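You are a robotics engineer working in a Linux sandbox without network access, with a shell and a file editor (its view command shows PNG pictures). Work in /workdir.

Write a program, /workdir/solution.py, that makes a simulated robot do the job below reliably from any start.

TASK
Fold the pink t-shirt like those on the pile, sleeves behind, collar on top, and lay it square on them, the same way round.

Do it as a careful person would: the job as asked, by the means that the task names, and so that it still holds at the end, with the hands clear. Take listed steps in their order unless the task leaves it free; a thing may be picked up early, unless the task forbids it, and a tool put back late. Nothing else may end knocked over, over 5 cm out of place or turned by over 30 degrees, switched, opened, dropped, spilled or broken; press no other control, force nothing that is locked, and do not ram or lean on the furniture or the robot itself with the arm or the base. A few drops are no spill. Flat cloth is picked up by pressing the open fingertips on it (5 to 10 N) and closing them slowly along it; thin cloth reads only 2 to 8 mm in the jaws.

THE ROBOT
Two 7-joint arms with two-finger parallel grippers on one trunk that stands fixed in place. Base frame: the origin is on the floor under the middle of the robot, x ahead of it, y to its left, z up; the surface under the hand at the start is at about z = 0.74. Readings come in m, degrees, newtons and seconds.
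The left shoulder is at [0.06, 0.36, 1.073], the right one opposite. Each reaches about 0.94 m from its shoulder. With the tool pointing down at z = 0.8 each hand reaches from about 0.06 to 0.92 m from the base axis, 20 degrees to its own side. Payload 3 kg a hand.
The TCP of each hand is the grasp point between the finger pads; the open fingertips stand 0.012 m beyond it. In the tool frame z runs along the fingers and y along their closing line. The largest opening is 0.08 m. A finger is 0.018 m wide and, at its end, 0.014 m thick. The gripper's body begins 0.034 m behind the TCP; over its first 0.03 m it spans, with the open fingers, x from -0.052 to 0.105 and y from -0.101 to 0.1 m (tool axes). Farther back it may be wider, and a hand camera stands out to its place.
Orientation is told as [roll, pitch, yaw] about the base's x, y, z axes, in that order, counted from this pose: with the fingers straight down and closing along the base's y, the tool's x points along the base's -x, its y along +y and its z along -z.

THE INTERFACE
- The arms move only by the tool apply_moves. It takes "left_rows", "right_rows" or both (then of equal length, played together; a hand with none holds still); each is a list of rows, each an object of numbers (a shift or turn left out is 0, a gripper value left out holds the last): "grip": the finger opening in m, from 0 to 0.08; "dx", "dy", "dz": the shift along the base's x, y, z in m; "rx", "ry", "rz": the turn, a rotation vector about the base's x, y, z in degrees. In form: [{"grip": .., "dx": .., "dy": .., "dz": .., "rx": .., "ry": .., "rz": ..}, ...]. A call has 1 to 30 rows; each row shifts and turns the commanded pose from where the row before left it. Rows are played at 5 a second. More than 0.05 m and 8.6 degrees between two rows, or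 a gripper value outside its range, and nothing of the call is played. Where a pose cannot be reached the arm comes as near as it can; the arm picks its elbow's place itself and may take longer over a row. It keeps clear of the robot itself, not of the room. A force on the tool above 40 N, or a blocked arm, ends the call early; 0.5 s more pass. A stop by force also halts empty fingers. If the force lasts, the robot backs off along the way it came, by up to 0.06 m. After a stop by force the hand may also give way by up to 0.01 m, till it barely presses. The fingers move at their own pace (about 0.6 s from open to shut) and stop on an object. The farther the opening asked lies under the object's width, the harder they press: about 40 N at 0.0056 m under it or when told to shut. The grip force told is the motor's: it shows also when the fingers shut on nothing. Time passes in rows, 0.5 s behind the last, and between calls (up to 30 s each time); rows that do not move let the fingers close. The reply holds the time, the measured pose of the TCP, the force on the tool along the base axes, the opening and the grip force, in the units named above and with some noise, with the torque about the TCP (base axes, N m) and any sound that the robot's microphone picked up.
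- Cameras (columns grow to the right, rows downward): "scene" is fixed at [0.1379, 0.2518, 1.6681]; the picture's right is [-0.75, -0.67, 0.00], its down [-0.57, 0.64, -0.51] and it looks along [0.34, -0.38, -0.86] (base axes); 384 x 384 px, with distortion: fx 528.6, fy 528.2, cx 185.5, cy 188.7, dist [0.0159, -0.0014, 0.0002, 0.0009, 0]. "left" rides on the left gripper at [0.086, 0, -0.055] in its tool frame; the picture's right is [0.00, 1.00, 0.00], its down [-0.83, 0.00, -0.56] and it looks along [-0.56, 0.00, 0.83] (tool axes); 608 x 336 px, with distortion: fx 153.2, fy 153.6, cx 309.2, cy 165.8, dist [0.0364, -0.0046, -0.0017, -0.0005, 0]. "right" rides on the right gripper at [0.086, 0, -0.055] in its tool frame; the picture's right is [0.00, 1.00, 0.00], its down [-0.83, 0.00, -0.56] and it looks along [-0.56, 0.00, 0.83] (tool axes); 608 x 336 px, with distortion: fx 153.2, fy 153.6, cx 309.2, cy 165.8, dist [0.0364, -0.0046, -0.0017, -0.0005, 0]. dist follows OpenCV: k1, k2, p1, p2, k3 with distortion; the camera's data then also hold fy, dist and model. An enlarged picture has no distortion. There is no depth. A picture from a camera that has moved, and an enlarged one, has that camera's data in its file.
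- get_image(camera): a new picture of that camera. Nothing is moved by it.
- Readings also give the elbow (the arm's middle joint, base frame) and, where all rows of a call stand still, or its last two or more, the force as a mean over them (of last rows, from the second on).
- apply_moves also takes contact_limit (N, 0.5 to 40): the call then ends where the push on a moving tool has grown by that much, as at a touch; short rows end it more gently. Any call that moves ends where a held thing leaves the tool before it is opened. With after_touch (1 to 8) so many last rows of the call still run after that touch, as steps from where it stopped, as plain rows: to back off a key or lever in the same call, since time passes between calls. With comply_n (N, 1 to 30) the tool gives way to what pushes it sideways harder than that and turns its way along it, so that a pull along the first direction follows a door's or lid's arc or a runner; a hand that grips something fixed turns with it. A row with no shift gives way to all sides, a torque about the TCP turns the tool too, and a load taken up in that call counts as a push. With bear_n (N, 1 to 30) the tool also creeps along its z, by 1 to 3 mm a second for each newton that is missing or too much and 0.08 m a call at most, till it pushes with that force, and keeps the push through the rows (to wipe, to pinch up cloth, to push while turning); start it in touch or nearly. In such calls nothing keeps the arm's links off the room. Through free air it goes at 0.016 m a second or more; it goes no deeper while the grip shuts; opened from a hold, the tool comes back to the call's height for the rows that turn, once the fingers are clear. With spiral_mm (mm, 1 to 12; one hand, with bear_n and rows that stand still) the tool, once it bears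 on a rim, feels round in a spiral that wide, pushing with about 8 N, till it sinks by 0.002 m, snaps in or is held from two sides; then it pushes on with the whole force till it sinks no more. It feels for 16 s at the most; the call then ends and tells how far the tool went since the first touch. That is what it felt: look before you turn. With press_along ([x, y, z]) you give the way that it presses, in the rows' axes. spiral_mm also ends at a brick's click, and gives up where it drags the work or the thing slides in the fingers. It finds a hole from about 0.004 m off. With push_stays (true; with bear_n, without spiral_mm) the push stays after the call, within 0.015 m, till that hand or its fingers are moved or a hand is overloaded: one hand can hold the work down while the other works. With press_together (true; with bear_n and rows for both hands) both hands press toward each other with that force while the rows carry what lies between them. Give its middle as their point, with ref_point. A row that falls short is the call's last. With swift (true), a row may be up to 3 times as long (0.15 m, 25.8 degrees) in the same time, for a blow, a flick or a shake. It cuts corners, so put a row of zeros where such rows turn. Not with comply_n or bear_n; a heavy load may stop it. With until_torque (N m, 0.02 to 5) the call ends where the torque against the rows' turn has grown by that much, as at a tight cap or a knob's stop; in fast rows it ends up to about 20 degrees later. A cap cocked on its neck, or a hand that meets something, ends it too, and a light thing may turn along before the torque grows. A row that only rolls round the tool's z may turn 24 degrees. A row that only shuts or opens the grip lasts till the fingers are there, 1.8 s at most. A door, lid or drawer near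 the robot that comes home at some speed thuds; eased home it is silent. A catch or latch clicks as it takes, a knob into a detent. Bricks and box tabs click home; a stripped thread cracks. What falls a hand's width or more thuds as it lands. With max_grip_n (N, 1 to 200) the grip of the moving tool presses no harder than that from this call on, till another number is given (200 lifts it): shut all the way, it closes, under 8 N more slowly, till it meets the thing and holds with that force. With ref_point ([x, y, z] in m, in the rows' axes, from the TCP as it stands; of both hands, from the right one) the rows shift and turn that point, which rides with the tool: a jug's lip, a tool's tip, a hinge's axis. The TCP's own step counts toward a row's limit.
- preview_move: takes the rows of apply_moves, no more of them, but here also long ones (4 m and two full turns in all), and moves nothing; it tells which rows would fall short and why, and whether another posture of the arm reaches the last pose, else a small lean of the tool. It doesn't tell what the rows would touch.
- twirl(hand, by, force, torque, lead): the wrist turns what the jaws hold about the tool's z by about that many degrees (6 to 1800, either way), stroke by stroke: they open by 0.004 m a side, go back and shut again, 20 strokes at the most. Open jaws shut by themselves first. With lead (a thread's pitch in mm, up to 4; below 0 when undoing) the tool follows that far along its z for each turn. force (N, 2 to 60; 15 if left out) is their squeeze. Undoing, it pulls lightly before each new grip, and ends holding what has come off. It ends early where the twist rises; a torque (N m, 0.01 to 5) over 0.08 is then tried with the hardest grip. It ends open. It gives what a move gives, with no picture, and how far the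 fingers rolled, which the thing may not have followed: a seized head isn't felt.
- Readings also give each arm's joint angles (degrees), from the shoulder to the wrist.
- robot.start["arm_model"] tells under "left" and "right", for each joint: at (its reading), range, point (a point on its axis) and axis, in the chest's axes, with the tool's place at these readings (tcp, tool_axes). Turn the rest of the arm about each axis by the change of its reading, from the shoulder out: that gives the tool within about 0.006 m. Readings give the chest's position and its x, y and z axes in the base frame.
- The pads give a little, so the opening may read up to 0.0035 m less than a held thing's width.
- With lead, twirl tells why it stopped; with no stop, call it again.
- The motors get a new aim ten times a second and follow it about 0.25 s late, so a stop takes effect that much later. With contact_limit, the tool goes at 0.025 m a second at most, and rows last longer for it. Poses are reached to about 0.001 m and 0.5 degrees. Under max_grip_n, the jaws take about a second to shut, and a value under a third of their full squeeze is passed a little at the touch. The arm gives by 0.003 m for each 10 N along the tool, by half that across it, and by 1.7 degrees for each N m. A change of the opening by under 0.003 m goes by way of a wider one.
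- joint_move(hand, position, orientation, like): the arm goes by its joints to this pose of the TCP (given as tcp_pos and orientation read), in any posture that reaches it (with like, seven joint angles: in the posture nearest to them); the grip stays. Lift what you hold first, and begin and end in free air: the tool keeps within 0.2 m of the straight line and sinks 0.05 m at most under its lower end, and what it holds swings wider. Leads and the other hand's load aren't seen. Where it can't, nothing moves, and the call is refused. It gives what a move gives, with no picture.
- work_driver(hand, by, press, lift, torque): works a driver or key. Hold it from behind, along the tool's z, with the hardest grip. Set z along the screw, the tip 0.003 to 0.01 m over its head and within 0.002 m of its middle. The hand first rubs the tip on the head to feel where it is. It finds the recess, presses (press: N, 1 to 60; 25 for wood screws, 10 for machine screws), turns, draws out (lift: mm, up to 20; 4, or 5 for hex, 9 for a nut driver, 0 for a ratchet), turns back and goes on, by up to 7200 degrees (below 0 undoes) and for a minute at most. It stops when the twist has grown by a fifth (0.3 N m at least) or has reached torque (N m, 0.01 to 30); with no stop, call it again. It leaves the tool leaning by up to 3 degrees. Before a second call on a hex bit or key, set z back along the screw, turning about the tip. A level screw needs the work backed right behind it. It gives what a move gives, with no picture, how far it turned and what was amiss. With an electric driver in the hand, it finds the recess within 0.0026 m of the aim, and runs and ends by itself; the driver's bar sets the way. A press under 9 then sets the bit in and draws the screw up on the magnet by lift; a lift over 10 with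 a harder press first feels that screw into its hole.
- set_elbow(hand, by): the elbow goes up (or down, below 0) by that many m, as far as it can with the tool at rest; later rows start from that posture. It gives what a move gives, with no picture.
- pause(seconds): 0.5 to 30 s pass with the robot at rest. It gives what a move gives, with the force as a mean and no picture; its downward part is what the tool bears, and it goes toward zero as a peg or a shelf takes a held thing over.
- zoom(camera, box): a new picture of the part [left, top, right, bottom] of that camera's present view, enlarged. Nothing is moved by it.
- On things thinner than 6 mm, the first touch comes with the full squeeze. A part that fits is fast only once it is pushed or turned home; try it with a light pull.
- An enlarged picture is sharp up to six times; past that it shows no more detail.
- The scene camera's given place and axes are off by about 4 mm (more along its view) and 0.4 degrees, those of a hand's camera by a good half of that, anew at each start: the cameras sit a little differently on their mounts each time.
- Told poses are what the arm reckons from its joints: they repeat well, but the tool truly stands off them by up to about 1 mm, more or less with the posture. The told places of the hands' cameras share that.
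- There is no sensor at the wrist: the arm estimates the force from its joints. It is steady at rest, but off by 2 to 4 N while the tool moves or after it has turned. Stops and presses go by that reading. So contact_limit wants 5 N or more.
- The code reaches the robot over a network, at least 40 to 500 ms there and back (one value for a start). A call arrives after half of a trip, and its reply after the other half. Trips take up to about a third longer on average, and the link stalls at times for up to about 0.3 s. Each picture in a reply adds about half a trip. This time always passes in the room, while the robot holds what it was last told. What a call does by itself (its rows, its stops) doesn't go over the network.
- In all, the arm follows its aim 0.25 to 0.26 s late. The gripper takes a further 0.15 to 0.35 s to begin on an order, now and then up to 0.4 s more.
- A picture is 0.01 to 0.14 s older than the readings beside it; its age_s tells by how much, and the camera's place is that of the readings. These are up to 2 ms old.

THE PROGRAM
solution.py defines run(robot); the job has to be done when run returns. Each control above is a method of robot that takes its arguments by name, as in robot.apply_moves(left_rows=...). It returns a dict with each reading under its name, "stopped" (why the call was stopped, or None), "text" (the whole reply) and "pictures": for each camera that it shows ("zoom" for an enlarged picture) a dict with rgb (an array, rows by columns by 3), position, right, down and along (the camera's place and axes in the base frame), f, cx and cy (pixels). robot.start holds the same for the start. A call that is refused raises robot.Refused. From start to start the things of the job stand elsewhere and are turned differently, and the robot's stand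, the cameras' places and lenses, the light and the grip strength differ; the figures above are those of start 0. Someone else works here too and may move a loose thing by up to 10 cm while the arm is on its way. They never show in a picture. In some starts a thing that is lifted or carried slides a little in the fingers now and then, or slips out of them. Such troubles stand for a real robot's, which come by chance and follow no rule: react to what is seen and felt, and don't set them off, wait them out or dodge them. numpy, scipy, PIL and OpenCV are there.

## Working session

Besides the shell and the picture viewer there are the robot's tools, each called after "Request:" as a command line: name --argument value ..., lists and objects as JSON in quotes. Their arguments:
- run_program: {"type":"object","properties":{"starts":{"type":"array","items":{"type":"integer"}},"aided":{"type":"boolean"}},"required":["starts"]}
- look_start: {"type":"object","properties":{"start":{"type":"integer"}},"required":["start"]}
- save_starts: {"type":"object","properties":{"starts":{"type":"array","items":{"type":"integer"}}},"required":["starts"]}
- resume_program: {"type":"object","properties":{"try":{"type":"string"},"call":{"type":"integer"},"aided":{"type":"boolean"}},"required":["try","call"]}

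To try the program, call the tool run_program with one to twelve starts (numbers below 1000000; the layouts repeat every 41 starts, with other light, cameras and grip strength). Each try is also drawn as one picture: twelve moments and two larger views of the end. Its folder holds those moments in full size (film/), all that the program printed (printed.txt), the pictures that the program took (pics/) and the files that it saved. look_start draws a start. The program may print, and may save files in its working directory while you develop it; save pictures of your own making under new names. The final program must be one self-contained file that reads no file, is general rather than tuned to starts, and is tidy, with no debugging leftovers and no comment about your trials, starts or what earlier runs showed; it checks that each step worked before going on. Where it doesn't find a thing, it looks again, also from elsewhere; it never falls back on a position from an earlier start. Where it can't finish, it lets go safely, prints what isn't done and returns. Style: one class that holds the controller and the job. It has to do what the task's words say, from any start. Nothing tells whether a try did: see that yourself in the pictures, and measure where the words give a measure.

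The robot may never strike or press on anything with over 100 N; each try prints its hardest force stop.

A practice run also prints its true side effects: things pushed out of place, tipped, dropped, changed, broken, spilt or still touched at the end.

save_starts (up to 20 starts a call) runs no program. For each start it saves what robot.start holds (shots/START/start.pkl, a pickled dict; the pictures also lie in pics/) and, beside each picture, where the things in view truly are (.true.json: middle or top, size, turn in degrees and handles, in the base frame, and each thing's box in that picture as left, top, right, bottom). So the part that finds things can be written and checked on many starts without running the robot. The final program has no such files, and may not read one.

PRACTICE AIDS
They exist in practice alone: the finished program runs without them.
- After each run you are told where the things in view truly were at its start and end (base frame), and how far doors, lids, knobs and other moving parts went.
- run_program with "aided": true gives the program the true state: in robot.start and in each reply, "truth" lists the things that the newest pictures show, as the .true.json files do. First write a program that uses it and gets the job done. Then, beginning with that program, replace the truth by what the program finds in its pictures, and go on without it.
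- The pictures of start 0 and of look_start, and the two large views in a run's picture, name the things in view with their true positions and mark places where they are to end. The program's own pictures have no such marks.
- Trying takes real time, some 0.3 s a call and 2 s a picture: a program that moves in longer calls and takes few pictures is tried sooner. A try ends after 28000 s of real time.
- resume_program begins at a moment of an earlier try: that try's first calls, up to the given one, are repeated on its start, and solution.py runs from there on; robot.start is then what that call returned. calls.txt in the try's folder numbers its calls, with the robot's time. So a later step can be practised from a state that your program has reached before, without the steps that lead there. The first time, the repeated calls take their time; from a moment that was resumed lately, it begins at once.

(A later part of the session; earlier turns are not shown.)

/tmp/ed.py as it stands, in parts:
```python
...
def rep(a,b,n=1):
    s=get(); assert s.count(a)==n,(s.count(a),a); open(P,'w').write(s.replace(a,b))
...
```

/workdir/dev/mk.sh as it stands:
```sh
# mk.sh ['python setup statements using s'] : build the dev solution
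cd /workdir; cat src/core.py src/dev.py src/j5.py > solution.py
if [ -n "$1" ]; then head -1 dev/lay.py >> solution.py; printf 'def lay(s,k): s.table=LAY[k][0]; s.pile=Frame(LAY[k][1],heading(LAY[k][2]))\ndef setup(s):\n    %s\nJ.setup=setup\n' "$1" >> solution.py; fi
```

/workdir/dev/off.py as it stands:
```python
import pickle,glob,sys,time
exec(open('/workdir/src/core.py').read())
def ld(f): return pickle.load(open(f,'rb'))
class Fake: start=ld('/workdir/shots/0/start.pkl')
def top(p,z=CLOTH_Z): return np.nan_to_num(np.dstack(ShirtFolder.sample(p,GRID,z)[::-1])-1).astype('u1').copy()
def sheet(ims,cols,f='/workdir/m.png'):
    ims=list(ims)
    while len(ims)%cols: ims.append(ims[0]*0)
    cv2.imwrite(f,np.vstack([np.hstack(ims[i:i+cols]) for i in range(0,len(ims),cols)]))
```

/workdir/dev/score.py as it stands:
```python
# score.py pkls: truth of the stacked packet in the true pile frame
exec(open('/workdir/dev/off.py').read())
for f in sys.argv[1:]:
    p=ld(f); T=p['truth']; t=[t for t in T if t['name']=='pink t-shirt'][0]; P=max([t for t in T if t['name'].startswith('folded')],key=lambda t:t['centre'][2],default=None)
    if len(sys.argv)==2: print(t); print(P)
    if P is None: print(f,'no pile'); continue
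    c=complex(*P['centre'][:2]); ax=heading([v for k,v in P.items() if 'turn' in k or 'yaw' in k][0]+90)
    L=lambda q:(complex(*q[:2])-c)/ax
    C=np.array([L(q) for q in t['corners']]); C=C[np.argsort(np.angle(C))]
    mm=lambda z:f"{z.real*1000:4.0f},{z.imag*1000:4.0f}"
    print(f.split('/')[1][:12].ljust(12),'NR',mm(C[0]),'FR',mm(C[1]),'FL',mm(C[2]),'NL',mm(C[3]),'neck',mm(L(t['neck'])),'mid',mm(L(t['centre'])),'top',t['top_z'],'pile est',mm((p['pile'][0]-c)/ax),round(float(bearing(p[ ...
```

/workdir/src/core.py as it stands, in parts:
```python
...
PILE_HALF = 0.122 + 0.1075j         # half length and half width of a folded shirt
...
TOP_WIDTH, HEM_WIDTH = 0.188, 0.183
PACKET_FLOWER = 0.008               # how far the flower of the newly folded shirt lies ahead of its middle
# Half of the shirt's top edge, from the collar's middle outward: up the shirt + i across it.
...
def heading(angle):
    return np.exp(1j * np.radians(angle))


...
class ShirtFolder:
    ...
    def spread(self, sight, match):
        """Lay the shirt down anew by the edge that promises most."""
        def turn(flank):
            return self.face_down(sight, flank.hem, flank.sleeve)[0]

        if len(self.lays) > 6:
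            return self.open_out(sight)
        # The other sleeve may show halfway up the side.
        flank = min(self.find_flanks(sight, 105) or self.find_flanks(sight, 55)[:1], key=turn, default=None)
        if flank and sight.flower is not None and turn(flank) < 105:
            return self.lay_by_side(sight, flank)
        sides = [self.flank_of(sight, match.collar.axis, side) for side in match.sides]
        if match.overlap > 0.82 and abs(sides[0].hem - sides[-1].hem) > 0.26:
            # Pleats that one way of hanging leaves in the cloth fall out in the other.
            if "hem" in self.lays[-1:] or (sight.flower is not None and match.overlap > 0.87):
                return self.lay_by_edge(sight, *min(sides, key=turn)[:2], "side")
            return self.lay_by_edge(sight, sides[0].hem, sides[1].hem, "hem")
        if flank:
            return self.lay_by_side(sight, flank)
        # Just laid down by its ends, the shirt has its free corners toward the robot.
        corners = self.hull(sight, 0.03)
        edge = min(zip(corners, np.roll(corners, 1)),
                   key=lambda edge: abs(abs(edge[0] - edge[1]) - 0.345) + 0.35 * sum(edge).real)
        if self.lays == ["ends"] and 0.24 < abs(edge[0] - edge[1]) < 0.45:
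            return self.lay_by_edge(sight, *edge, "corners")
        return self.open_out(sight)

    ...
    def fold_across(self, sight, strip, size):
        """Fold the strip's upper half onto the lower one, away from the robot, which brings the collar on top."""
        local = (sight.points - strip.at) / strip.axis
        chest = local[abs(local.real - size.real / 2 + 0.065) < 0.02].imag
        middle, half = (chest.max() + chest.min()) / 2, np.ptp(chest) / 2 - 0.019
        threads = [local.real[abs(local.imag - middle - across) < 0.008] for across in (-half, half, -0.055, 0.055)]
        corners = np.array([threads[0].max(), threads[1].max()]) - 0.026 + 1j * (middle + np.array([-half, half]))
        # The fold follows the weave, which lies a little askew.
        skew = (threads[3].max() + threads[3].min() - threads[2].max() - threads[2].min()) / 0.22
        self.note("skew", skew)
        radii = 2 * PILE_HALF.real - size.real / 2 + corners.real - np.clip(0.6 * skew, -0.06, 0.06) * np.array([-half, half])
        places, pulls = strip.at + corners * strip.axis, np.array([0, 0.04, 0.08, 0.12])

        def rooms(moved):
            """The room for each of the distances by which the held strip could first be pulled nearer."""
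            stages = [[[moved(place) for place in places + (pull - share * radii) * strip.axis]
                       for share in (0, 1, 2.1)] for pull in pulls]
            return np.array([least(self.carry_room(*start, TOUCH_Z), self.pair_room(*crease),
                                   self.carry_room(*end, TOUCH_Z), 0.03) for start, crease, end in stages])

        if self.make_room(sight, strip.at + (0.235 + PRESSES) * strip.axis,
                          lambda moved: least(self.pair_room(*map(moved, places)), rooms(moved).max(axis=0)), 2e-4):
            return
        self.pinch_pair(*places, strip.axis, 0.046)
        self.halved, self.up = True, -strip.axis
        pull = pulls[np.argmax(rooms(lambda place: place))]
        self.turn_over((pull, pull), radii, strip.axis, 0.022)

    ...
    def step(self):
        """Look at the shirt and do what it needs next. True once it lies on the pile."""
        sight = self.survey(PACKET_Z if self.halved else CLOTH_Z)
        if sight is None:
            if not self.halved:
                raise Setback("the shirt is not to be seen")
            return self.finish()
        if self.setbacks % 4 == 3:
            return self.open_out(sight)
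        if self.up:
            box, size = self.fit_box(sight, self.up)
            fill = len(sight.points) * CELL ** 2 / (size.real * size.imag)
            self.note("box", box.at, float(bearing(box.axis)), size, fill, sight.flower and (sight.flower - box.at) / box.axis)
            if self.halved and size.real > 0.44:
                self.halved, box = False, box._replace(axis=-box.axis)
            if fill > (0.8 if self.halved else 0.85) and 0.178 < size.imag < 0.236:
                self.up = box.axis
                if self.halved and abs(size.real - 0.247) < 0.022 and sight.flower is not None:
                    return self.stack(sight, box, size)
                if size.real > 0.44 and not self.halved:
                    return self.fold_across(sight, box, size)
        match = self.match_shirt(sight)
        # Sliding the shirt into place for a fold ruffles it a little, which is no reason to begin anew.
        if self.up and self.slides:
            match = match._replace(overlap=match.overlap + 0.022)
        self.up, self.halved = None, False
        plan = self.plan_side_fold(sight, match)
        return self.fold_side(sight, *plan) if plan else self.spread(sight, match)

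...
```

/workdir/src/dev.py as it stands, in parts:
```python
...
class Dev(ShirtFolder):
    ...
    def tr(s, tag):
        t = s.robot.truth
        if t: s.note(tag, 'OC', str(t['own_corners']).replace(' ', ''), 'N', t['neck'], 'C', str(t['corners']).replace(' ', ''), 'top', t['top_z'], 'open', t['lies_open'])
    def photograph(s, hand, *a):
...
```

```bash
cd /workdir && grep -v "pinch l\|unwind\| OC \| lay " runs/050_start416/log.txt | cut -c1-150 | sed 's/ table.*//' | head -120; python dev/big.py 4 0.76 0.002 runs/050_start416/v{27,29,31,33,35,37,39,41,43,45,47,49}_survey_l.pkl
```

```text
[3 t=2 w=4] survey v01 area 0.035
[5 t=8 w=61] STOP stopped in row 1 (left hand): the force on the tool changed by as much as was asked; the commanded pose now li []
[15 t=39 w=415] STOP stopped in row 2 (right hand): the force on the tool changed by as much as was asked; the commanded pose now l []
[15 t=39 w=415] taut 0.411 0.568
[22 t=52 w=512] survey v04 area 0.093
[22 t=52 w=512] take side
[33 t=84 w=710] survey v06 area 0.161
[33 t=84 w=710] match 0.93 (1, -1) 0.008 75.0 False
[35 t=91 w=723] STOP stopped in row 1 (right hand): the force on the tool changed by as much as was asked; the commanded pose now l []
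[36 t=93 w=742] pulls [0.032 0.029]
[43 t=106 w=844] survey v08 area 0.124
[43 t=106 w=844] box (0.681+0.202j) 69.485 (0.473+0.347j) 0.757 None
[43 t=106 w=844] match 0.928 (-1,) 0.007 72.0 False
[43 t=106 w=844] edge 0.003 0.096
[43 t=106 w=844] need -0.035
[43 t=106 w=845] slide (-0.062+0j) 7.5 0.025 0.01 span 0.329 goal (-0.062+0j) 7.5 0.025
[45 t=114 w=877] STOP stopped in row 1 (left hand): the force on the tool changed by as much as was asked; the commanded pose now li []
[51 t=123 w=924] survey v10 area 0.125
[51 t=123 w=924] box (0.621+0.205j) 75.989 (0.474+0.346j) 0.762 None
[51 t=123 w=924] match 0.955 (-1,) 0.008 79.5 False
[51 t=123 w=924] edge 0.002 0.095
[60 t=143 w=1032] survey v12 area 0.091
[60 t=143 w=1032] box (0.57+0.222j) 82.761 (0.483+0.211j) 0.893 None
[60 t=143 w=1032] skew 0.105
[60 t=143 w=1032] need -0.157
[60 t=143 w=1033] slide (0.138-0.14j) 90.0 0.005 0.01 span 0.237 goal (0.138-0.14j) 90.0 0.005
[62 t=151 w=1061] STOP stopped in row 1 (left hand): the force on the tool changed by as much as was asked; the commanded pose now li []
[68 t=162 w=1145] survey v14 area 0.092
[68 t=162 w=1145] box (0.697+0.071j) 170.671 (0.486+0.21j) 0.902 None
[68 t=162 w=1145] skew 0.128
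[70 t=169 w=1164] STOP stopped in row 1 (left hand): the force on the tool changed by as much as was asked; the commanded pose now li []
[71 t=175 w=1246] SETBACK the fingers hold no cloth
[77 t=183 w=1298] survey v16 area 0.093
[77 t=183 w=1298] box (0.683+0.073j) 171.29 (0.486+0.21j) 0.912 None
[77 t=183 w=1298] skew 0.102
[77 t=183 w=1298] need 0.001
[77 t=183 w=1299] slide (0.013+0.02j) 0.0 0.01 0.009 span 0.237 goal (0.013+0.02j) 0.0 0.01
[79 t=192 w=1326] STOP stopped in row 1 (left hand): the force on the tool changed by as much as was asked; the commanded pose now li []
[85 t=200 w=1391] survey v18 area 0.093
[85 t=200 w=1391] box (0.696+0.09j) 170.494 (0.486+0.209j) 0.916 None
[85 t=200 w=1391] skew 0.111
[87 t=206 w=1412] STOP stopped in row 1 (left hand): the force on the tool changed by as much as was asked; the commanded pose now li []
[95 t=225 w=1632] survey v20 area 0.049
[95 t=225 w=1632] box (0.719+0.09j) -13.47 (0.262+0.221j) 0.851 (0.022-0.008j)
[97 t=233 w=1665] STOP stopped in row 1 (right hand): the force on the tool changed by as much as was asked; the commanded pose now l []
[107 t=260 w=1859] stack 0.023 (0.009+0.001j) 4.185 [0.008 0.004 0.01  0.019]
[109 t=265 w=1876] STOP stopped in row 1 (right hand): the force on the tool changed by as much as was asked; the commanded pose now l []
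[110 t=268 w=1906] SETBACK the shirt did not lie square on the pile
[115 t=280 w=1987] STOP  ['left hand out of reach, approached as far as the arm can: row 2 (row 2: the arm is stretched; short by 0.02 m and 0.0 degre
[118 t=283 w=1991] survey v24 area 0.023
[120 t=291 w=2009] STOP stopped in row 1 (left hand): the force on the tool changed by as much as was asked; the commanded pose now li []
[131 t=320 w=2162] STOP stopped in row 2 (right hand): the force on the tool changed by as much as was asked; the commanded pose now l []
[131 t=320 w=2162] taut 0.324 0.474
[138 t=334 w=2213] survey v27 area 0.098
[138 t=334 w=2213] need -0.177
[138 t=334 w=2213] slide (-0.025+0.12j) 0.0 0.025 0.01 span 0.301 goal (0.025+0.1j) 0.0 0.025
[140 t=342 w=2234] STOP stopped in row 1 (left hand): the force on the tool changed by as much as was asked; the commanded pose now li []
[146 t=350 w=2269] survey v29 area 0.099
[146 t=350 w=2269] take side
[148 t=357 w=2284] STOP stopped in row 1 (right hand): the force on the tool changed by as much as was asked; the commanded pose now l []
[157 t=378 w=2386] survey v31 area 0.158
[157 t=378 w=2386] match 0.873 (1, -1) 0.008 73.5 True
[157 t=378 w=2386] need -0.072
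[157 t=378 w=2386] slide (-0.075+0.12j) 0.0 0.025 -0.069 span 0.322 goal (-0.062+0.18j) 0.0 0.02
[159 t=386 w=2399] STOP stopped in row 1 (right hand): the force on the tool changed by as much as was asked; the commanded pose now l []
[165 t=394 w=2434] survey v33 area 0.145
[165 t=394 w=2435] match 0.83 (1, -1) 0.007 67.5 True
[165 t=394 w=2435] take side
[167 t=402 w=2449] STOP stopped in row 1 (right hand): the force on the tool changed by as much as was asked; the commanded pose now l []
[177 t=427 w=2553] survey v35 area 0.148
[177 t=427 w=2553] match 0.861 (1, -1) 0.01 75.0 False
[177 t=427 w=2553] need -0.029
[177 t=427 w=2553] slide (0.075+0j) -30.0 0.025 0.01 span 0.305 goal (0.075+0j) -30.0 0.025
[179 t=435 w=2569] STOP stopped in row 1 (left hand): the force on the tool changed by as much as was asked; the commanded pose now li []
[185 t=443 w=2598] survey v37 area 0.132
[185 t=443 w=2598] match 0.801 (1, -1) 1.01 54.0 False
[185 t=443 w=2598] need -0.056
[185 t=443 w=2599] slide -0.1j 0.0 0.025 0.01 span 0.301 goal -0.1j 0.0 0.025
[193 t=459 w=2632] survey v39 area 0.134
[193 t=459 w=2632] match 0.808 (1, -1) 1.01 51.0 False
[193 t=459 w=2632] take side
[195 t=466 w=2642] STOP stopped in row 1 (left hand): the force on the tool changed by as much as was asked; the commanded pose now li []
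[204 t=491 w=2759] survey v41 area 0.155
[204 t=491 w=2759] match 0.913 (1, -1) 0.01 69.0 False
[206 t=498 w=2771] STOP stopped in row 1 (left hand): the force on the tool changed by as much as was asked; the commanded pose now li []
[207 t=500 w=2782] pulls [0.019 0.034]
[214 t=517 w=2852] survey v43 area 0.114
[214 t=517 w=2852] box (0.684+0.124j) 65.596 (0.446+0.348j) 0.733 None
[214 t=517 w=2852] match 0.875 (-1,) 0.005 64.5 False
[214 t=517 w=2852] need -0.059
[214 t=517 w=2852] slide (-0.037+0.06j) 7.5 0.025 0.01 span 0.299 goal (-0.025+0.12j) 0.0 0.025
[216 t=524 w=2865] STOP stopped in row 1 (left hand): the force on the tool changed by as much as was asked; the commanded pose now li []
[222 t=531 w=2893] survey v45 area 0.113
[222 t=531 w=2893] match 0.857 (-1,) 0.005 73.5 False
[222 t=531 w=2893] take side
[224 t=539 w=2905] STOP stopped in row 1 (right hand): the force on the tool changed by as much as was asked; the commanded pose now l []
[233 t=561 w=3005] survey v47 area 0.146
[233 t=561 w=3005] match 0.859 (1, -1) 0.012 81.0 True
[233 t=561 w=3005] need -0.041
[233 t=561 w=3006] slide (0.088-0.02j) -37.5 0.025 0.01 span 0.274 goal (0.088+0j) -37.5 0.025Traceback (most recent call last):
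  File "/workdir/dev/big.py", line 8, in <module>
    p=ld(f); t=[t for t in p['truth'] or [] if t['name']=='pink t-shirt']
  File "<string>", line 3, in ld
FileNotFoundError: [Errno 2] No such file or directory: 'runs/050_start416/v49_survey_l.pkl'
```

View /workdir/m.png

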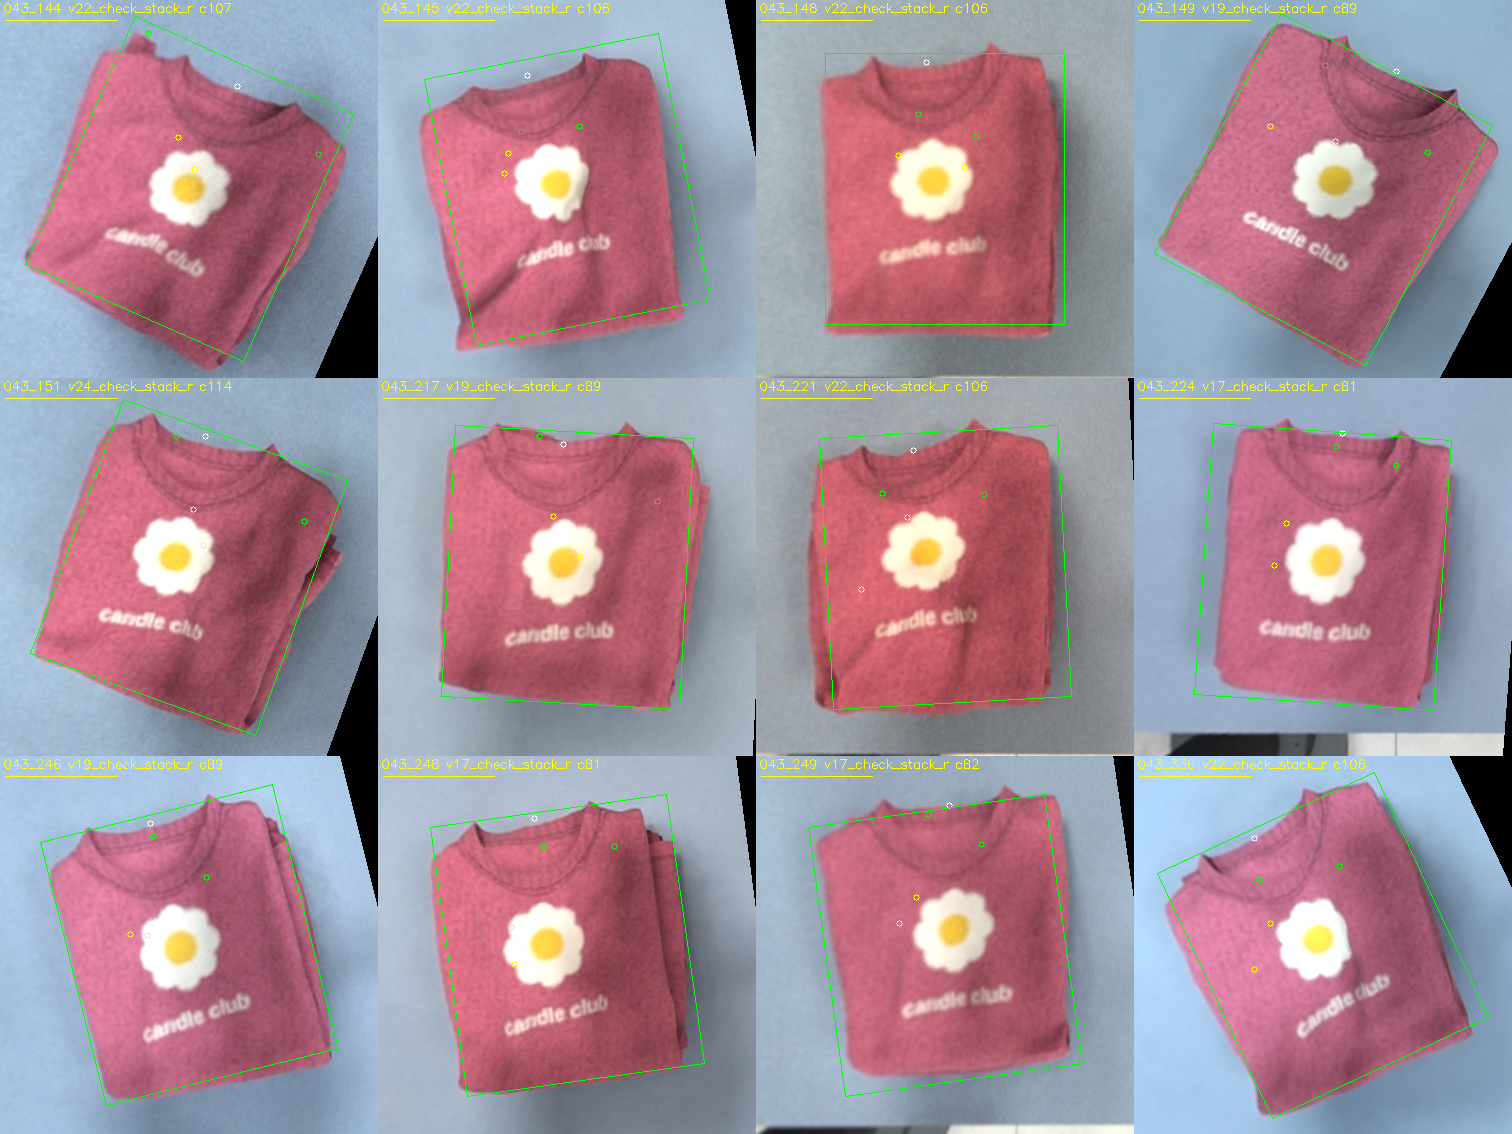

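```bash
cd /workdir && python dev/big.py 4 0.76 0.002 runs/050_start416/v{06,27,29,31,33,35,37,39,41,43,45,47}_survey_l.pkl; cp m.png m1.png; python dev/big.py 4 0.34 0.0009 $(for d in runs/050_*; do ls $d/*check_stack*pkl | tail -1; done | sed 's/$/@0.815/'); python dev/score.py runs/050*/*check_stack*pkl
```

```text
050_start411 NR -114,-102 FR  114, -83 FL   98, 117 NL -117, 104 neck  116,  20 mid   -8,   5 top 0.835 pile est    0,  -1 1.0
050_start414 NR -129, -93 FR  110,-110 FL   96, 113 NL -119, 102 neck  111, -21 mid  -15,  -6 top 0.834 pile est   -0,  -5 1.0
050_start415 NR -108,-115 FR  105,-119 FL  105,  97 NL -115,  95 neck  114,  -1 mid   -6,  -5 top 0.841 pile est    1,  -3 1.0
050_start416 NR -108,-107 FR  117,-125 FL  101, 121 NL -118, 100 neck  124,  13 mid   -1,  -5 top 0.838 pile est    1,   1 0.0
050_start417 NR -119,-100 FR  109,-118 FL  134,  86 NL  -86, 101 neck  124, -19 mid    7, -10 top 0.835 pile est    4,  -4 -1.0
050_start419 NR -116,-106 FR  120, -97 FL  102, 105 NL -111,  96 neck  119, -12 mid   -8,  -6 top 0.839 pile est    3,   1 0.0
050_start420 NR -122, -96 FR   79,-122 FL  126,  77 NL -110, 110 neck  106,  11 mid  -12,   2 top 0.834 pile est   -0,   0 -1.0
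050_start421 NR -118, -98 FR  112, -89 FL  107, 104 NL -117, 102 neck  114,   4 mid   -7,   0 top 0.839 pile est    0,   1 -1.0
050_start423 NR -109, -99 FR  117,-108 FL  100, 119 NL -115, 101 neck  119,  31 mid    0,   0 top 0.833 pile est    1,  -4 1.0
050_start423 NR -120, -90 FR  104,-108 FL  111,  94 NL -116,  94 neck  118,  -0 mid   -4,  -1 top 0.836 pile est    1,  -4 0.0
050_start425 NR -120,-104 FR  121,-105 FL  106, 115 NL -108,  96 neck  125, -16 mid   -4,  -4 top 0.836 pile est    3,  -2 0.0
050_start432 NR -118, -95 FR  113,-117 FL  105, 100 NL -125,  86 neck  116,  -1 mid   -7,   0 top 0.835 pile est    4,   3 1.0
050_start432 NR -113, -98 FR  117,-120 FL  102, 103 NL -107,  92 neck  122,  -6 mid   -3,  -4 top 0.836 pile est   11,  -4 1.0
050_start438 NR -119, -95 FR  111, -96 FL   91, 116 NL -122,  89 neck  111,  18 mid  -16,   3 top 0.841 pile est   -1,   1 1.0
050_start438 NR -117, -94 FR  114, -96 FL   88, 123 NL -118,  91 neck  113,  18 mid  -14,   3 top 0.836 pile est    5,   0 1.0
```

View /workdir/m1.png

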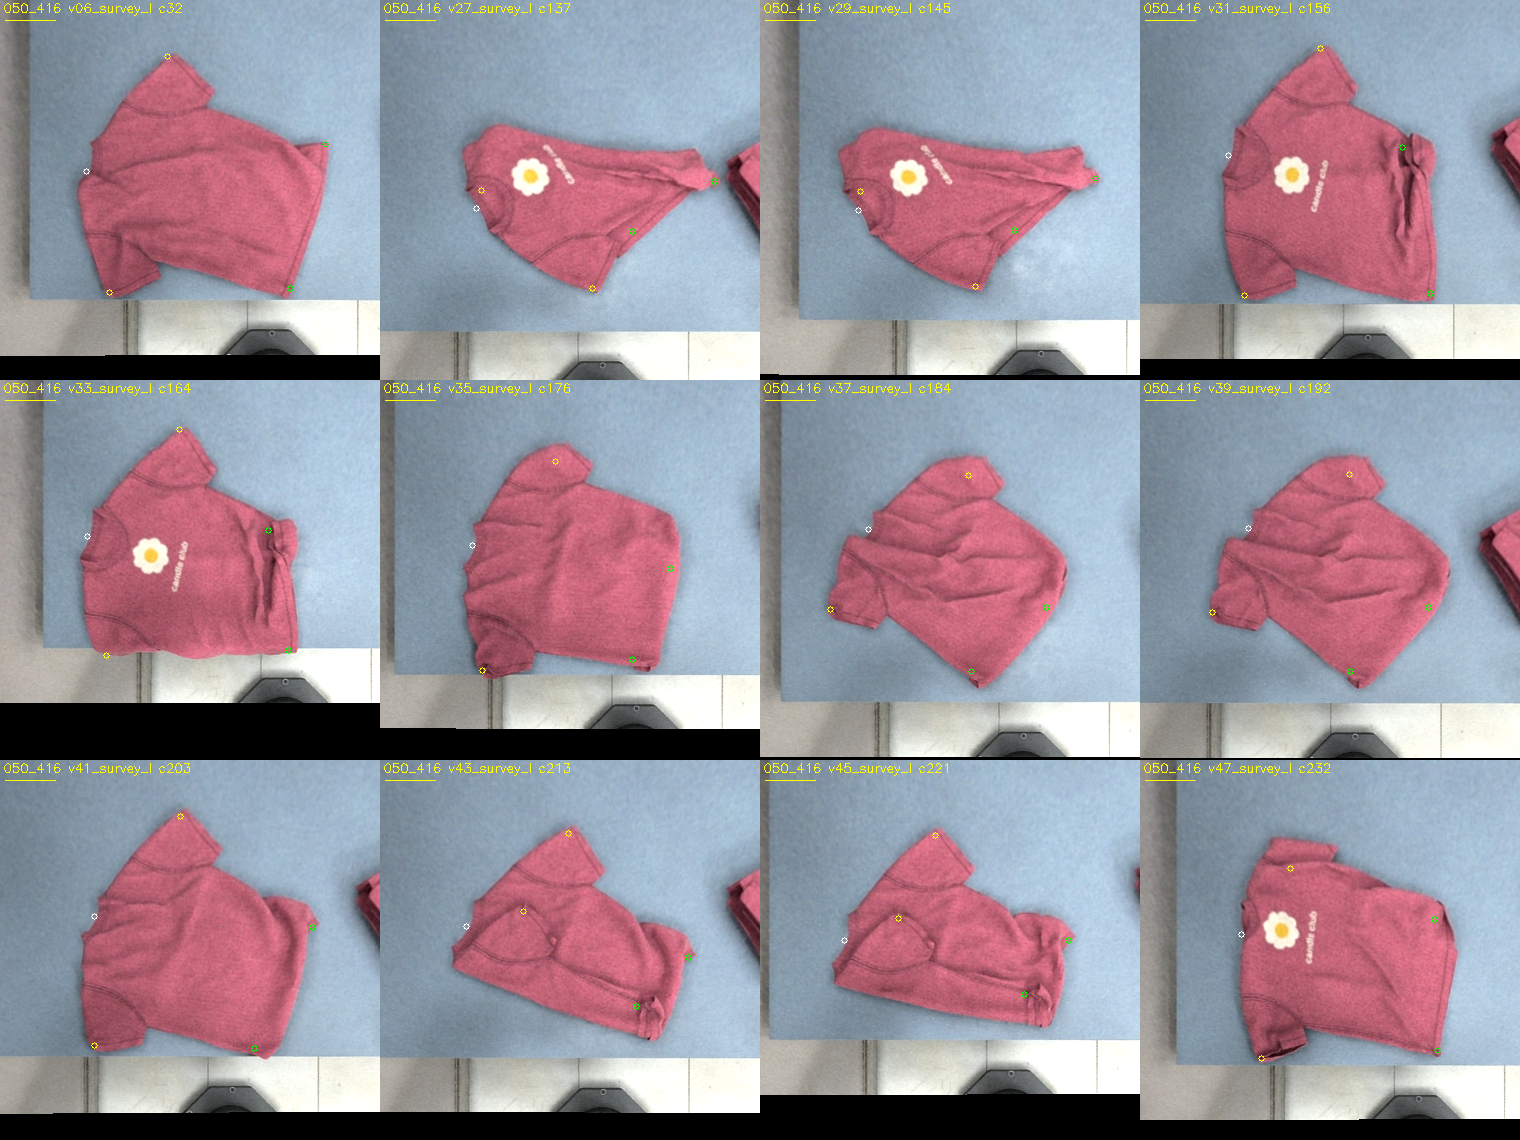

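View /workdir/m.png

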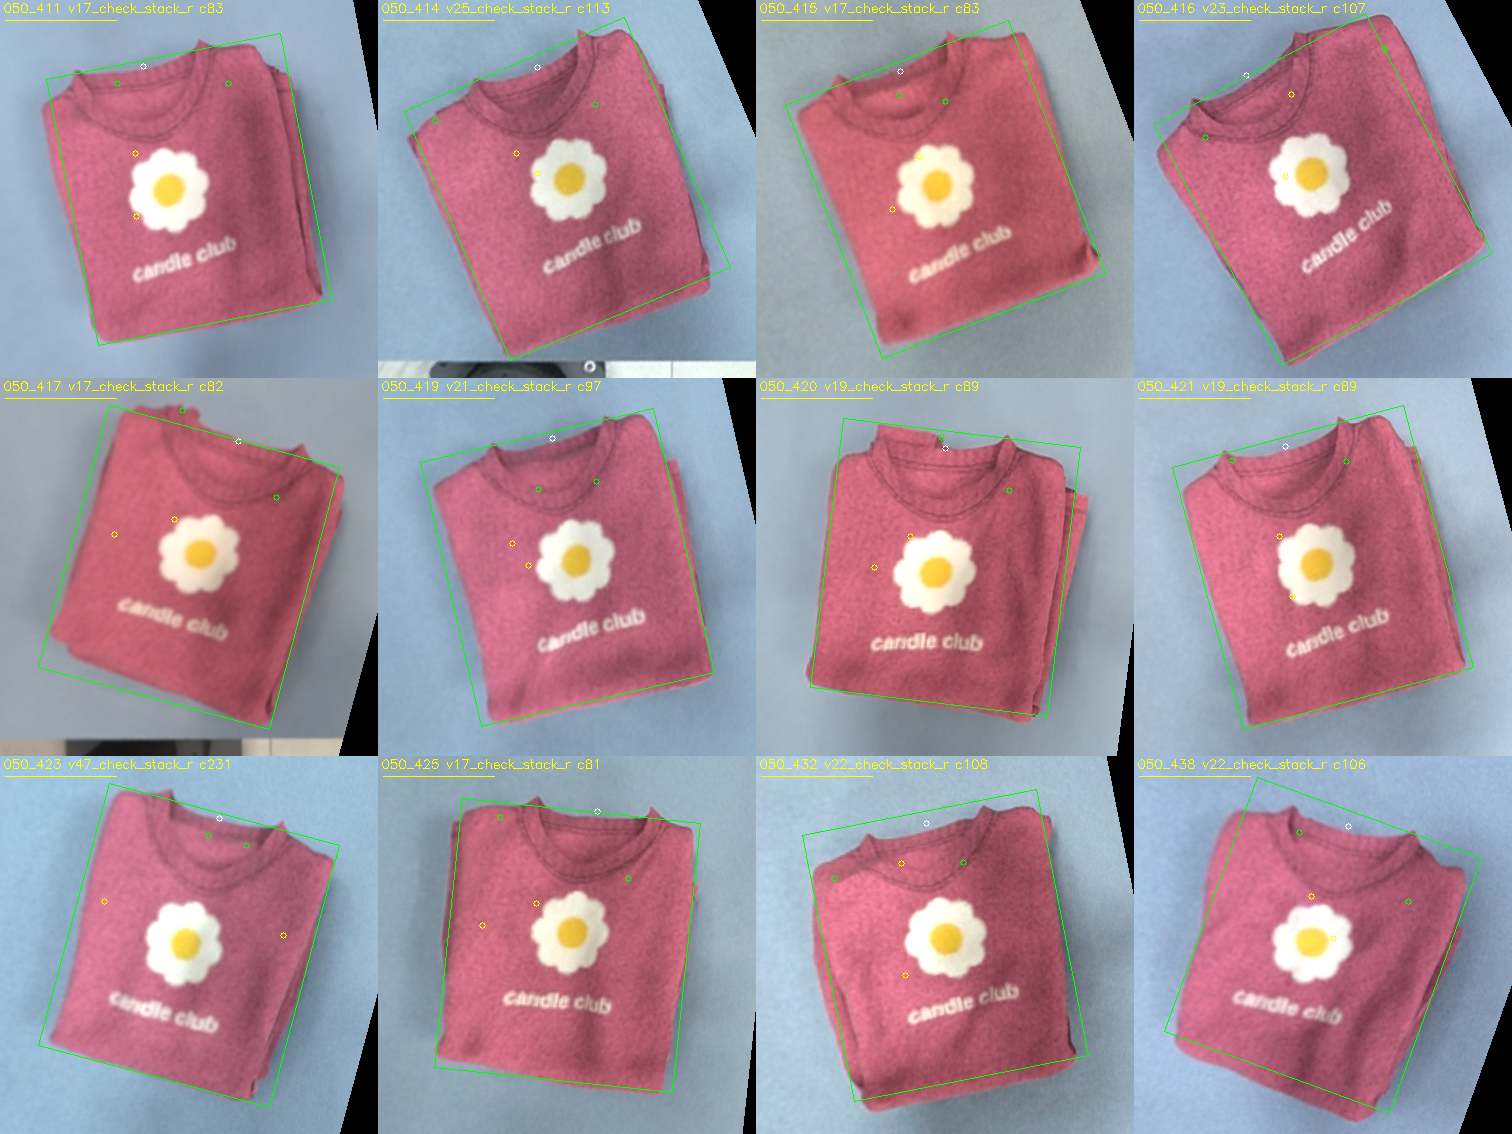

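```bash
cd /workdir && cat dev/e29.py; echo ------; cat dev/e30.py; echo -----; cat dev/score.py; cat dev/ed.py
```

```text
import sys,re,glob
for d in sys.argv[1:]:
    strip=pk=None
    try: L=open(d+'/log.txt').read().split('\n')
    except: continue
    for l in L:
        w=l.split()
        if '] box' in l:
            sz=complex(w[6])
            if sz.real>.4: strip=(sz,float(w[7]))
            else: pk=(sz,float(w[7]),w[8])
        if '] stack' in l and pk:
            print(d[5:].replace('start',''),'strip',strip and f'{strip[0].imag:.3f} {strip[1]:.2f}',f'pk {pk[0].real:.3f} {pk[0].imag:.3f} {pk[1]:.2f}',pk[2],'err',w[4],''.join(x+' ' for x in w[7:]).replace('0.0','')); pk=None
------
# widths of first/second folded side at the shoulder: after fold 1, in the strip, on the pile
exec(open('/workdir/dev/off.py').read())
R=[]
for d in sys.argv[1:]:
    side=half=v=sv=None; lay=''
    if not glob.glob(d+'/*check_stack*pkl'): continue
    for l in open(d+'/log.txt'):
        m=re.search(r'survey v(\d+)',l); w=l.split()
        if m: v=m[1]
        if '] take' in l: lay=w[4]
        m=re.search(r'match \S+ \((-?1),\)',l)
        if m: side=-int(m[1]); sv=None
        if '] edge' in l: half=float(w[5])
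        if '] box' in l and sv is None: sv=v; up=heading(float(w[5]))
        if '] stack' in l: break
    if side is None or sv is None: continue
    p=ld(glob.glob(f'{d}/v{sv}_*pkl')[0]); s=ShirtFolder(Fake); s.table=p['table']; s.pile=Frame(*p['pile']); si=s.find_shirt(p)
    box,size=s.fit_box(si,up); col,mis=s.find_collar(si,Frame(box.at+(size.real/2-.01)*box.axis,box.axis))
    t=[t for t in p['truth'] if t['name']=='pink t-shirt'][0]; nk=complex(*t['neck'][:2])
    L=(si.outline-nk)/box.axis; W=lambda a,b:[(sg*side*L.imag[(L.real<-a)&(L.real>-b)]).max() for sg in(1,-1)]
    st=W(.02,.06)+W(.22,.26)+W(.38,.43)
    p=ld(sorted(glob.glob(d+'/*check_stack*pkl'))[0]); T=p['truth']; t=[t for t in T if t['name']=='pink t-shirt'][0]; P=max([t for t in T if t['name'].startswith('folded')],key=lambda t:t['centre'][2])
    c=complex(*P['centre'][:2]); ax=heading(P['yaw']+90); L=lambda q:(complex(*q[:2])-c)/ax
    C=np.array([L(q) for q in t['corners']]); C=C[np.argsort(np.angle(C))].imag; n=L(t['neck']).imag
    s.pile=Frame(c,ax); f=((s.find_stacked(p).at-c)/ax).imag
    r=[f-C[1],C[2]-f][::side]+[f-C[0],C[3]-f][::side]
    row=np.array([half]+st+r+[-side*n,-side*f,f,((p['pile'][0]-c)/ax).imag])*1000; R.append(row)
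    print(d[5:].replace('start','').ljust(8),lay[:4].ljust(4),f'{side:2d}',' '.join(f'{x:4.0f}' for x in row))
print('                 half | strip top1 top2 mid1 mid2 hem1 hem2 | pile top1 top2 fold1 fold2 | neck->1 flower->1 flower_y pile_est_y')
print(' '*16,' '.join(f'{x:4.0f}' for x in np.mean(R,0))); print(' '*16,' '.join(f'{x:4.0f}' for x in np.std(R,0)))
-----
# score.py pkls: truth of the stacked packet in the true pile frame
exec(open('/workdir/dev/off.py').read())
for f in sys.argv[1:]:
    p=ld(f); T=p['truth']; t=[t for t in T if t['name']=='pink t-shirt'][0]; P=max([t for t in T if t['name'].startswith('folded')],key=lambda t:t['centre'][2],default=None)
    if len(sys.argv)==2: print(t); print(P)
    if P is None: print(f,'no pile'); continue
    c=complex(*P['centre'][:2]); ax=heading([v for k,v in P.items() if 'turn' in k or 'yaw' in k][0]+90)
    L=lambda q:(complex(*q[:2])-c)/ax
    C=np.array([L(q) for q in t['corners']]); C=C[np.argsort(np.angle(C))]
    mm=lambda z:f"{z.real*1000:4.0f},{z.imag*1000:4.0f}"
    print(f.split('/')[1][:12].ljust(12),'NR',mm(C[0]),'FR',mm(C[1]),'FL',mm(C[2]),'NL',mm(C[3]),'neck',mm(L(t['neck'])),'mid',mm(L(t['centre'])),'top',t['top_z'],'pile est',mm((p['pile'][0]-c)/ax),round(float(bearing(p['pile'][1]/ax)),1))
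import re
P='/workdir/src/core.py'
def get(): return open(P).read()
def rep(a,b,n=1):
    s=get(); assert s.count(a)==n,(s.count(a),a); open(P,'w').write(s.replace(a,b))
def method(name,new):
    s=get(); m=re.search(r'(    @staticmethod\n)?    def '+name+r'\(.*?(?=\n    (?:@staticmethod|def |# ---)|\n\ndef |\Z)',s,re.S); assert m,name
    new=new.strip('\n')
    open(P,'w').write(s[:m.start()]+(new+'\n' if new else '')+s[m.end()+(0 if new else 1):])
```

```bash
cd /workdir && cat > dev/e31.py <<'E'
# per first packet: path, packet size on table, truth on pile: length fold->neck, hem corners relative to the neck, extents
exec(open('/workdir/dev/off.py').read())
R={}
for d in sys.argv[1:]:
    fs=sorted(glob.glob(d+'/*check_stack*pkl'))
    if not fs: continue
    lay=''; strip=pk=0j
    for l in open(d+'/log.txt'):
        w=l.split()
        if '] take' in l: lay=w[4]
        if '] box' in l:
            sz=complex(w[6])
            if sz.real>.4: strip=sz
            else: pk=sz
        if '] stack' in l: break
    p=ld(fs[0]); T=p['truth']; t=[t for t in T if t['name']=='pink t-shirt'][0]; P=max([t for t in T if t['name'].startswith('folded')],key=lambda t:t['centre'][2])
    c=complex(*P['centre'][:2]); ax=heading(P['yaw']+90); L=lambda q:(complex(*q[:2])-c)/ax
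    C=np.array([L(q) for q in t['corners']]); C=C[np.argsort(np.angle(C))]; n=L(t['neck']); oc=np.array([L(q) for q in t['own_corners']])
    hem=np.sort(oc.real)[-2:]
    fold=(C[0]+C[3])/2
    row=np.array([strip.real,pk.real,pk.imag,fold.real,n.real,(n-fold).real,*(hem-n.real),(n-(C[1]+C[2])/2).imag,abs((n-(C[1]+C[2])/2).imag),(C[2]-C[1]).imag,(C[3]-C[0]).imag,t['top_z']-.8])*1000
    R.setdefault('side' if lay=='side' else 'hem',[]).append(row)
    print(d[5:].replace('start','').ljust(8),lay[:4].ljust(4),' '.join(f'{x:4.0f}' for x in row), t.get('size'), t.get('lies_open'))
print('              strip pkL  pkW fold neck  len hem1 hem2 noff |noff| topW foldW top')
for k,r in R.items(): print(k.ljust(10),len(r),' '.join(f'{x:4.0f}' for x in np.mean(r,0))); print(' '*13,' '.join(f'{x:4.0f}' for x in np.std(r,0)))
print(t); print(P)
E
python dev/e31.py runs/043_* runs/050_*
```

```text
043_144  side  488  248  208 -113  115  228  -22   14   -0    0  229  191   38 None 0.3
043_145  side  486  253  204 -113  122  235  -56  -45    6    6  205  201   36 None 0.28
043_148  side  482  261  203 -128  116  244  -69  -47   -2    2  199  199   36 None 0.29
043_149  side  477  253  207 -115  124  239  -52  -25    1    1  233  209   35 None 0.31
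043_151  side  480  248  205 -119  115  233  -39   -8   22   22  222  207   39 None 0.31
043_217  side  495  248  213 -116  111  227  -47    6    4    4  212  201   32 None 0.29
043_221  side  488  255  208 -118  112  231  -44  -34   17   17  206  190   45 None 0.29
043_224  side  482  244  195 -114  118  231  -26  -12    1    1  186  174   38 None 0.26
043_246  side  484  253  204 -120  116  236  -60  -12   -2    2  195  201   34 None 0.29
043_248  side  481  248  211 -110  121  231  -34  -26    3    3  194  199   39 None 0.29
043_249  side  486  240  204  -97  132  230  -38   -6  -13   13  219  195   36 None 0.27
043_336  side  485  253  209 -125  110  235  -52  -31    2    2  215  200   35 None 0.3
050_411  side  479  251  206 -116  116  232  -28  -11    3    3  200  206   35 None 0.29
050_414  side  490  260  211 -124  111  236  -50   -9  -23   23  223  196   34 None 0.3
050_415  side  489  251  211 -112  114  226  -39  -20   10   10  216  210   41 None 0.28
050_416  side  486  262  221 -113  124  237  -34  -32   15   15  246  207   38 None 0.32
050_417  side  482  246  214 -103  124  227  -40   15   -3    3  204  201   35 None 0.28
050_419  side  491  253  206 -113  119  233  -47  -42  -16   16  201  202   39 None 0.28
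050_420  side  493  247  210 -116  106  222  -32   10   34   34  199  206   34 None 0.29
050_421  side  491  245  203 -118  114  232  -29    1   -4    4  193  201   39 None 0.29
050_423  side  481  249  204 -112  119  231  -14   -9   26   26  227  199   33 None 0.3
050_425  side  492  251  208 -114  125  239  -57  -14  -21   21  220  200   36 None 0.3
050_432  corn  502  256  207 -122  116  237  -32  -28    8    8  218  181   35 None 0.3
050_438  side  489  258  196 -120  111  231  -43  -20    8    8  212  184   41 None 0.29
              strip pkL  pkW fold neck  len hem1 hem2 noff |noff| topW foldW top
side       23  486  251  207 -115  117  232  -41  -16    3   10  211  199   37
                 5    5    5    7    6    5   13   18   14    9   15    8    3
hem        1  502  256  207 -122  116  237  -32  -28    8    8  218  181   35
                 0    0    0    0    0    0    0    0    0    0    0    0    0
{'name': 'pink t-shirt', 'centre': [0.58, -0.267, 0.816], 'corners': [[0.449, -0.322, 0.807], [0.663, -0.405, 0.806], [0.721, -0.2, 0.813], [0.512, -0.149, 0.818]], 'top_z': 0.841, 'own_corners': [[0.699, -0.257, 0.804], [0.637, -0.353, 0.811], [0.638, -0.267, 0.819], [0.604, -0.287, 0.807]], 'lies_open': 0.29, 'neck': [0.704, -0.299, 0.804]}
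{'name': 'folded pink t-shirt', 'centre': [0.594, -0.276, 0.792], 'size': [0.215, 0.244, 0.021], 'yaw': -111.0, 'tilt': 0, 'foot_top_z': [0.781, 0.802]}
```

```bash
cd /workdir && cat src/j6.py; head -c 1800 dev/lay.py; echo; grep -l "take hem" runs/0[345]*/log.txt; python dev/e31.py $(grep -l "take hem" runs/0[345]*/log.txt | xargs -n1 dirname) | head -20
```

```text
FORCE = {}
def layout(s): return min(LAY, key=lambda k: abs(LAY[k][1] - (s.pile_home or s.pile.at)) + abs(LAY[k][0] - s.table) + 0.002 * abs(LAY[k][2] - bearing(s.pile.axis)))
def forced(s, kind):
    if not hasattr(s, 'force'): s.force = list(FORCE.get(layout(s), ''))
    if s.force[:1] == [kind]: s.force.pop(0); s.note('FORCED', kind); return True
def plan_side_fold(s, sight, match):
    plan = ShirtFolder.plan_side_fold(s, sight, match)
    if plan and forced(s, 'h'): s.hem = True
    if plan and len(match.sides) == 1 and forced(s, '1'): s.one = len(s.lays)
    if getattr(s, 'one', -1) == len(s.lays): return None
    s.one = -1
    if s.lays[-1:] == ['hem']: s.hem = False
    return None if getattr(s, 'hem', 0) else plan
def spread(s, sight, match):
    return s.open_out(sight) if s.lays and forced(s, 'o') else ShirtFolder.spread(s, sight, match)
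def fold_across(s, sight, *a):
    return s.open_out(sight) if forced(s, 's') else ShirtFolder.fold_across(s, sight, *a)
J.plan_side_fold = plan_side_fold; J.spread = spread; J.fold_across = fold_across
LAY={0: ((0.232-0.604j), (0.467-0.251j), 13), 1: ((0.234-0.612j), (0.461-0.342j), 9), 2: ((0.232-0.712j), (0.474-0.436j), 7), 3: ((0.232-0.664j), (0.422-0.379j), 7), 4: ((0.43-0.662j), (0.623-0.267j), 21), 5: ((0.33-0.608j), (0.565-0.296j), 22), 6: ((0.428-0.66j), (0.703-0.284j), 28), 7: ((0.23-0.56j), (0.415-0.247j), -15), 8: ((0.432-0.658j), (0.718-0.419j), 25), 9: ((0.332-0.552j), (0.56-0.195j), 14), 10: ((0.278-0.71j), (0.495-0.38j), -6), 11: ((0.232-0.662j), (0.493-0.277j), 15), 12: ((0.282-0.712j), (0.54-0.407j), -1), 13: ((0.28-0.612j), (0.488-0.292j), -15), 14: ((0.234-0.66j), (0.495-0.35j), 11), 15: ((0.38-0.608j), (0.588-0.201j), -7), 16: ((0.43-0.656j), (0.633-0.383j), 5), 17: ((0.378-0.604j), (0.654-0.258j), 9), 18: ((0.282-0.71j), (0.468-0.462j), 5), 19: ((0.232-0.606j), (0.41-0.331j), -4), 20: ((0.28-0.708j), (0.473-0.409j), 21), 21: ((0.332-0.654j), (0.645-0.362j), -21), 22: ((0.43-0.656j), (0.729-0.349j), 12), 23: ((0.434-0.654j), (0.644-0.357j), 22), 24: ((0.228-0.61j), (0.422-0.228j), -4), 25: ((0.428-0.66j), (0.635-0.417j), 1), 26: ((0.328-0.606j), (0.604-0.244j), -29), 27: ((0.228-0.66j), (0.443-0.352j), 10), 28: ((0.432-0.656j), (0.757-0.407j), -19)}
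def folder(k):
    s=ShirtFolder(Fake); s.table=LAY[k][0]; s.pile=Frame(LAY[k][1],heading(LAY[k][2])); return s

runs/037_start253/log.txt
runs/037_start254/log.txt
runs/037_start255/log.txt
runs/037_start61/log.txt
runs/037_start62/log.txt
runs/037_start64/log.txt
runs/037_start65/log.txt
runs/037_start66/log.txt
runs/037_start67/log.txt
runs/037_start69/log.txt
runs/038_start102/log.txt
runs/038_start105/log.txt
runs/038_start108/log.txt
runs/038_start110/log.txt
runs/050_start423/log.txt
037_65   hem   483  244  205 -108  122  231  -39   -3   -3    3  193  199   41 None 0.27
037_67   side  477  240  222 -102  125  228  -17  -12  -14   14  213  206   40 None 0.3
038_102  hem   482  247  199 -116  122  238  -38  -25  -14   14  208  184   36 None 0.27
038_105  hem   486  251  210 -114  120  234  -57  -23  -12   12  218  195   36 None 0.29
050_423  side  481  249  204 -112  119  231  -14   -9   26   26  227  199   33 None 0.3
              strip pkL  pkW fold neck  len hem1 hem2 noff |noff| topW foldW top
hem        3  484  247  205 -113  121  234  -45  -17  -10   10  206  193   38
                 2    3    4    3    1    3    8   10    5    5   11    6    2
side       2  479  244  213 -107  122  229  -15  -10    6   20  220  203   36
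                 2    4    9    5    3    2    2    2   20    6    7    3    4
{'name': 'pink t-shirt', 'centre': [0.486, -0.29, 0.814], 'corners': [[0.355, -0.357, 0.815], [0.571, -0.425, 0.824], [0.613, -0.201, 0.817], [0.401, -0.163, 0.82]], 'top_z': 0.833, 'own_corners': [[0.602, -0.283, 0.806], [0.57, -0.383, 0.812], [0.555, -0.304, 0.807], [0.505, -0.259, 0.807]], 'lies_open': 0.3, 'neck': [0.609, -0.291, 0.816]}
{'name': 'folded pink t-shirt', 'centre': [0.486, -0.29, 0.792], 'size': [0.215, 0.244, 0.021], 'yaw': -105.0, 'tilt': 0, 'foot_top_z': [0.781, 0.802]}
```

```bash
cd /workdir && python - <<'E'
exec(open('dev/ed.py').read())
rep("PACKET_FLOWER = 0.008               # how far the flower of the newly folded shirt lies ahead of its middle",
    "PACKET_LENGTH = 0.249               # of the newly folded shirt; enough to hide the hem\nPACKET_FLOWER = 0.0105              # how far its flower lies ahead of its middle")
rep("""        radii = 2 * PILE_HALF.real - size.real / 2 + corners.real - np.clip(0.6 * skew, -0.06, 0.06) * np.array([-half, half])
""","""        radii = PACKET_LENGTH - size.real / 2 + corners.real - np.clip(0.6 * skew, -0.06, 0.06) * (corners.imag - middle)
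""")
rep("abs(size.real - 0.247) < 0.022","-0.02 < size.real - PACKET_LENGTH < 0.023")
rep("len(self.lays) > 6","len(self.lays) > 4")
E
cp src/core.py src/core_051.py
bash dev/mk.sh 's.limit=480; FORCE.update({k:"h" for k in range(29)})'; cat src/j6.py >> solution.py; python -c "import solution"
```

```text
(no output)
```

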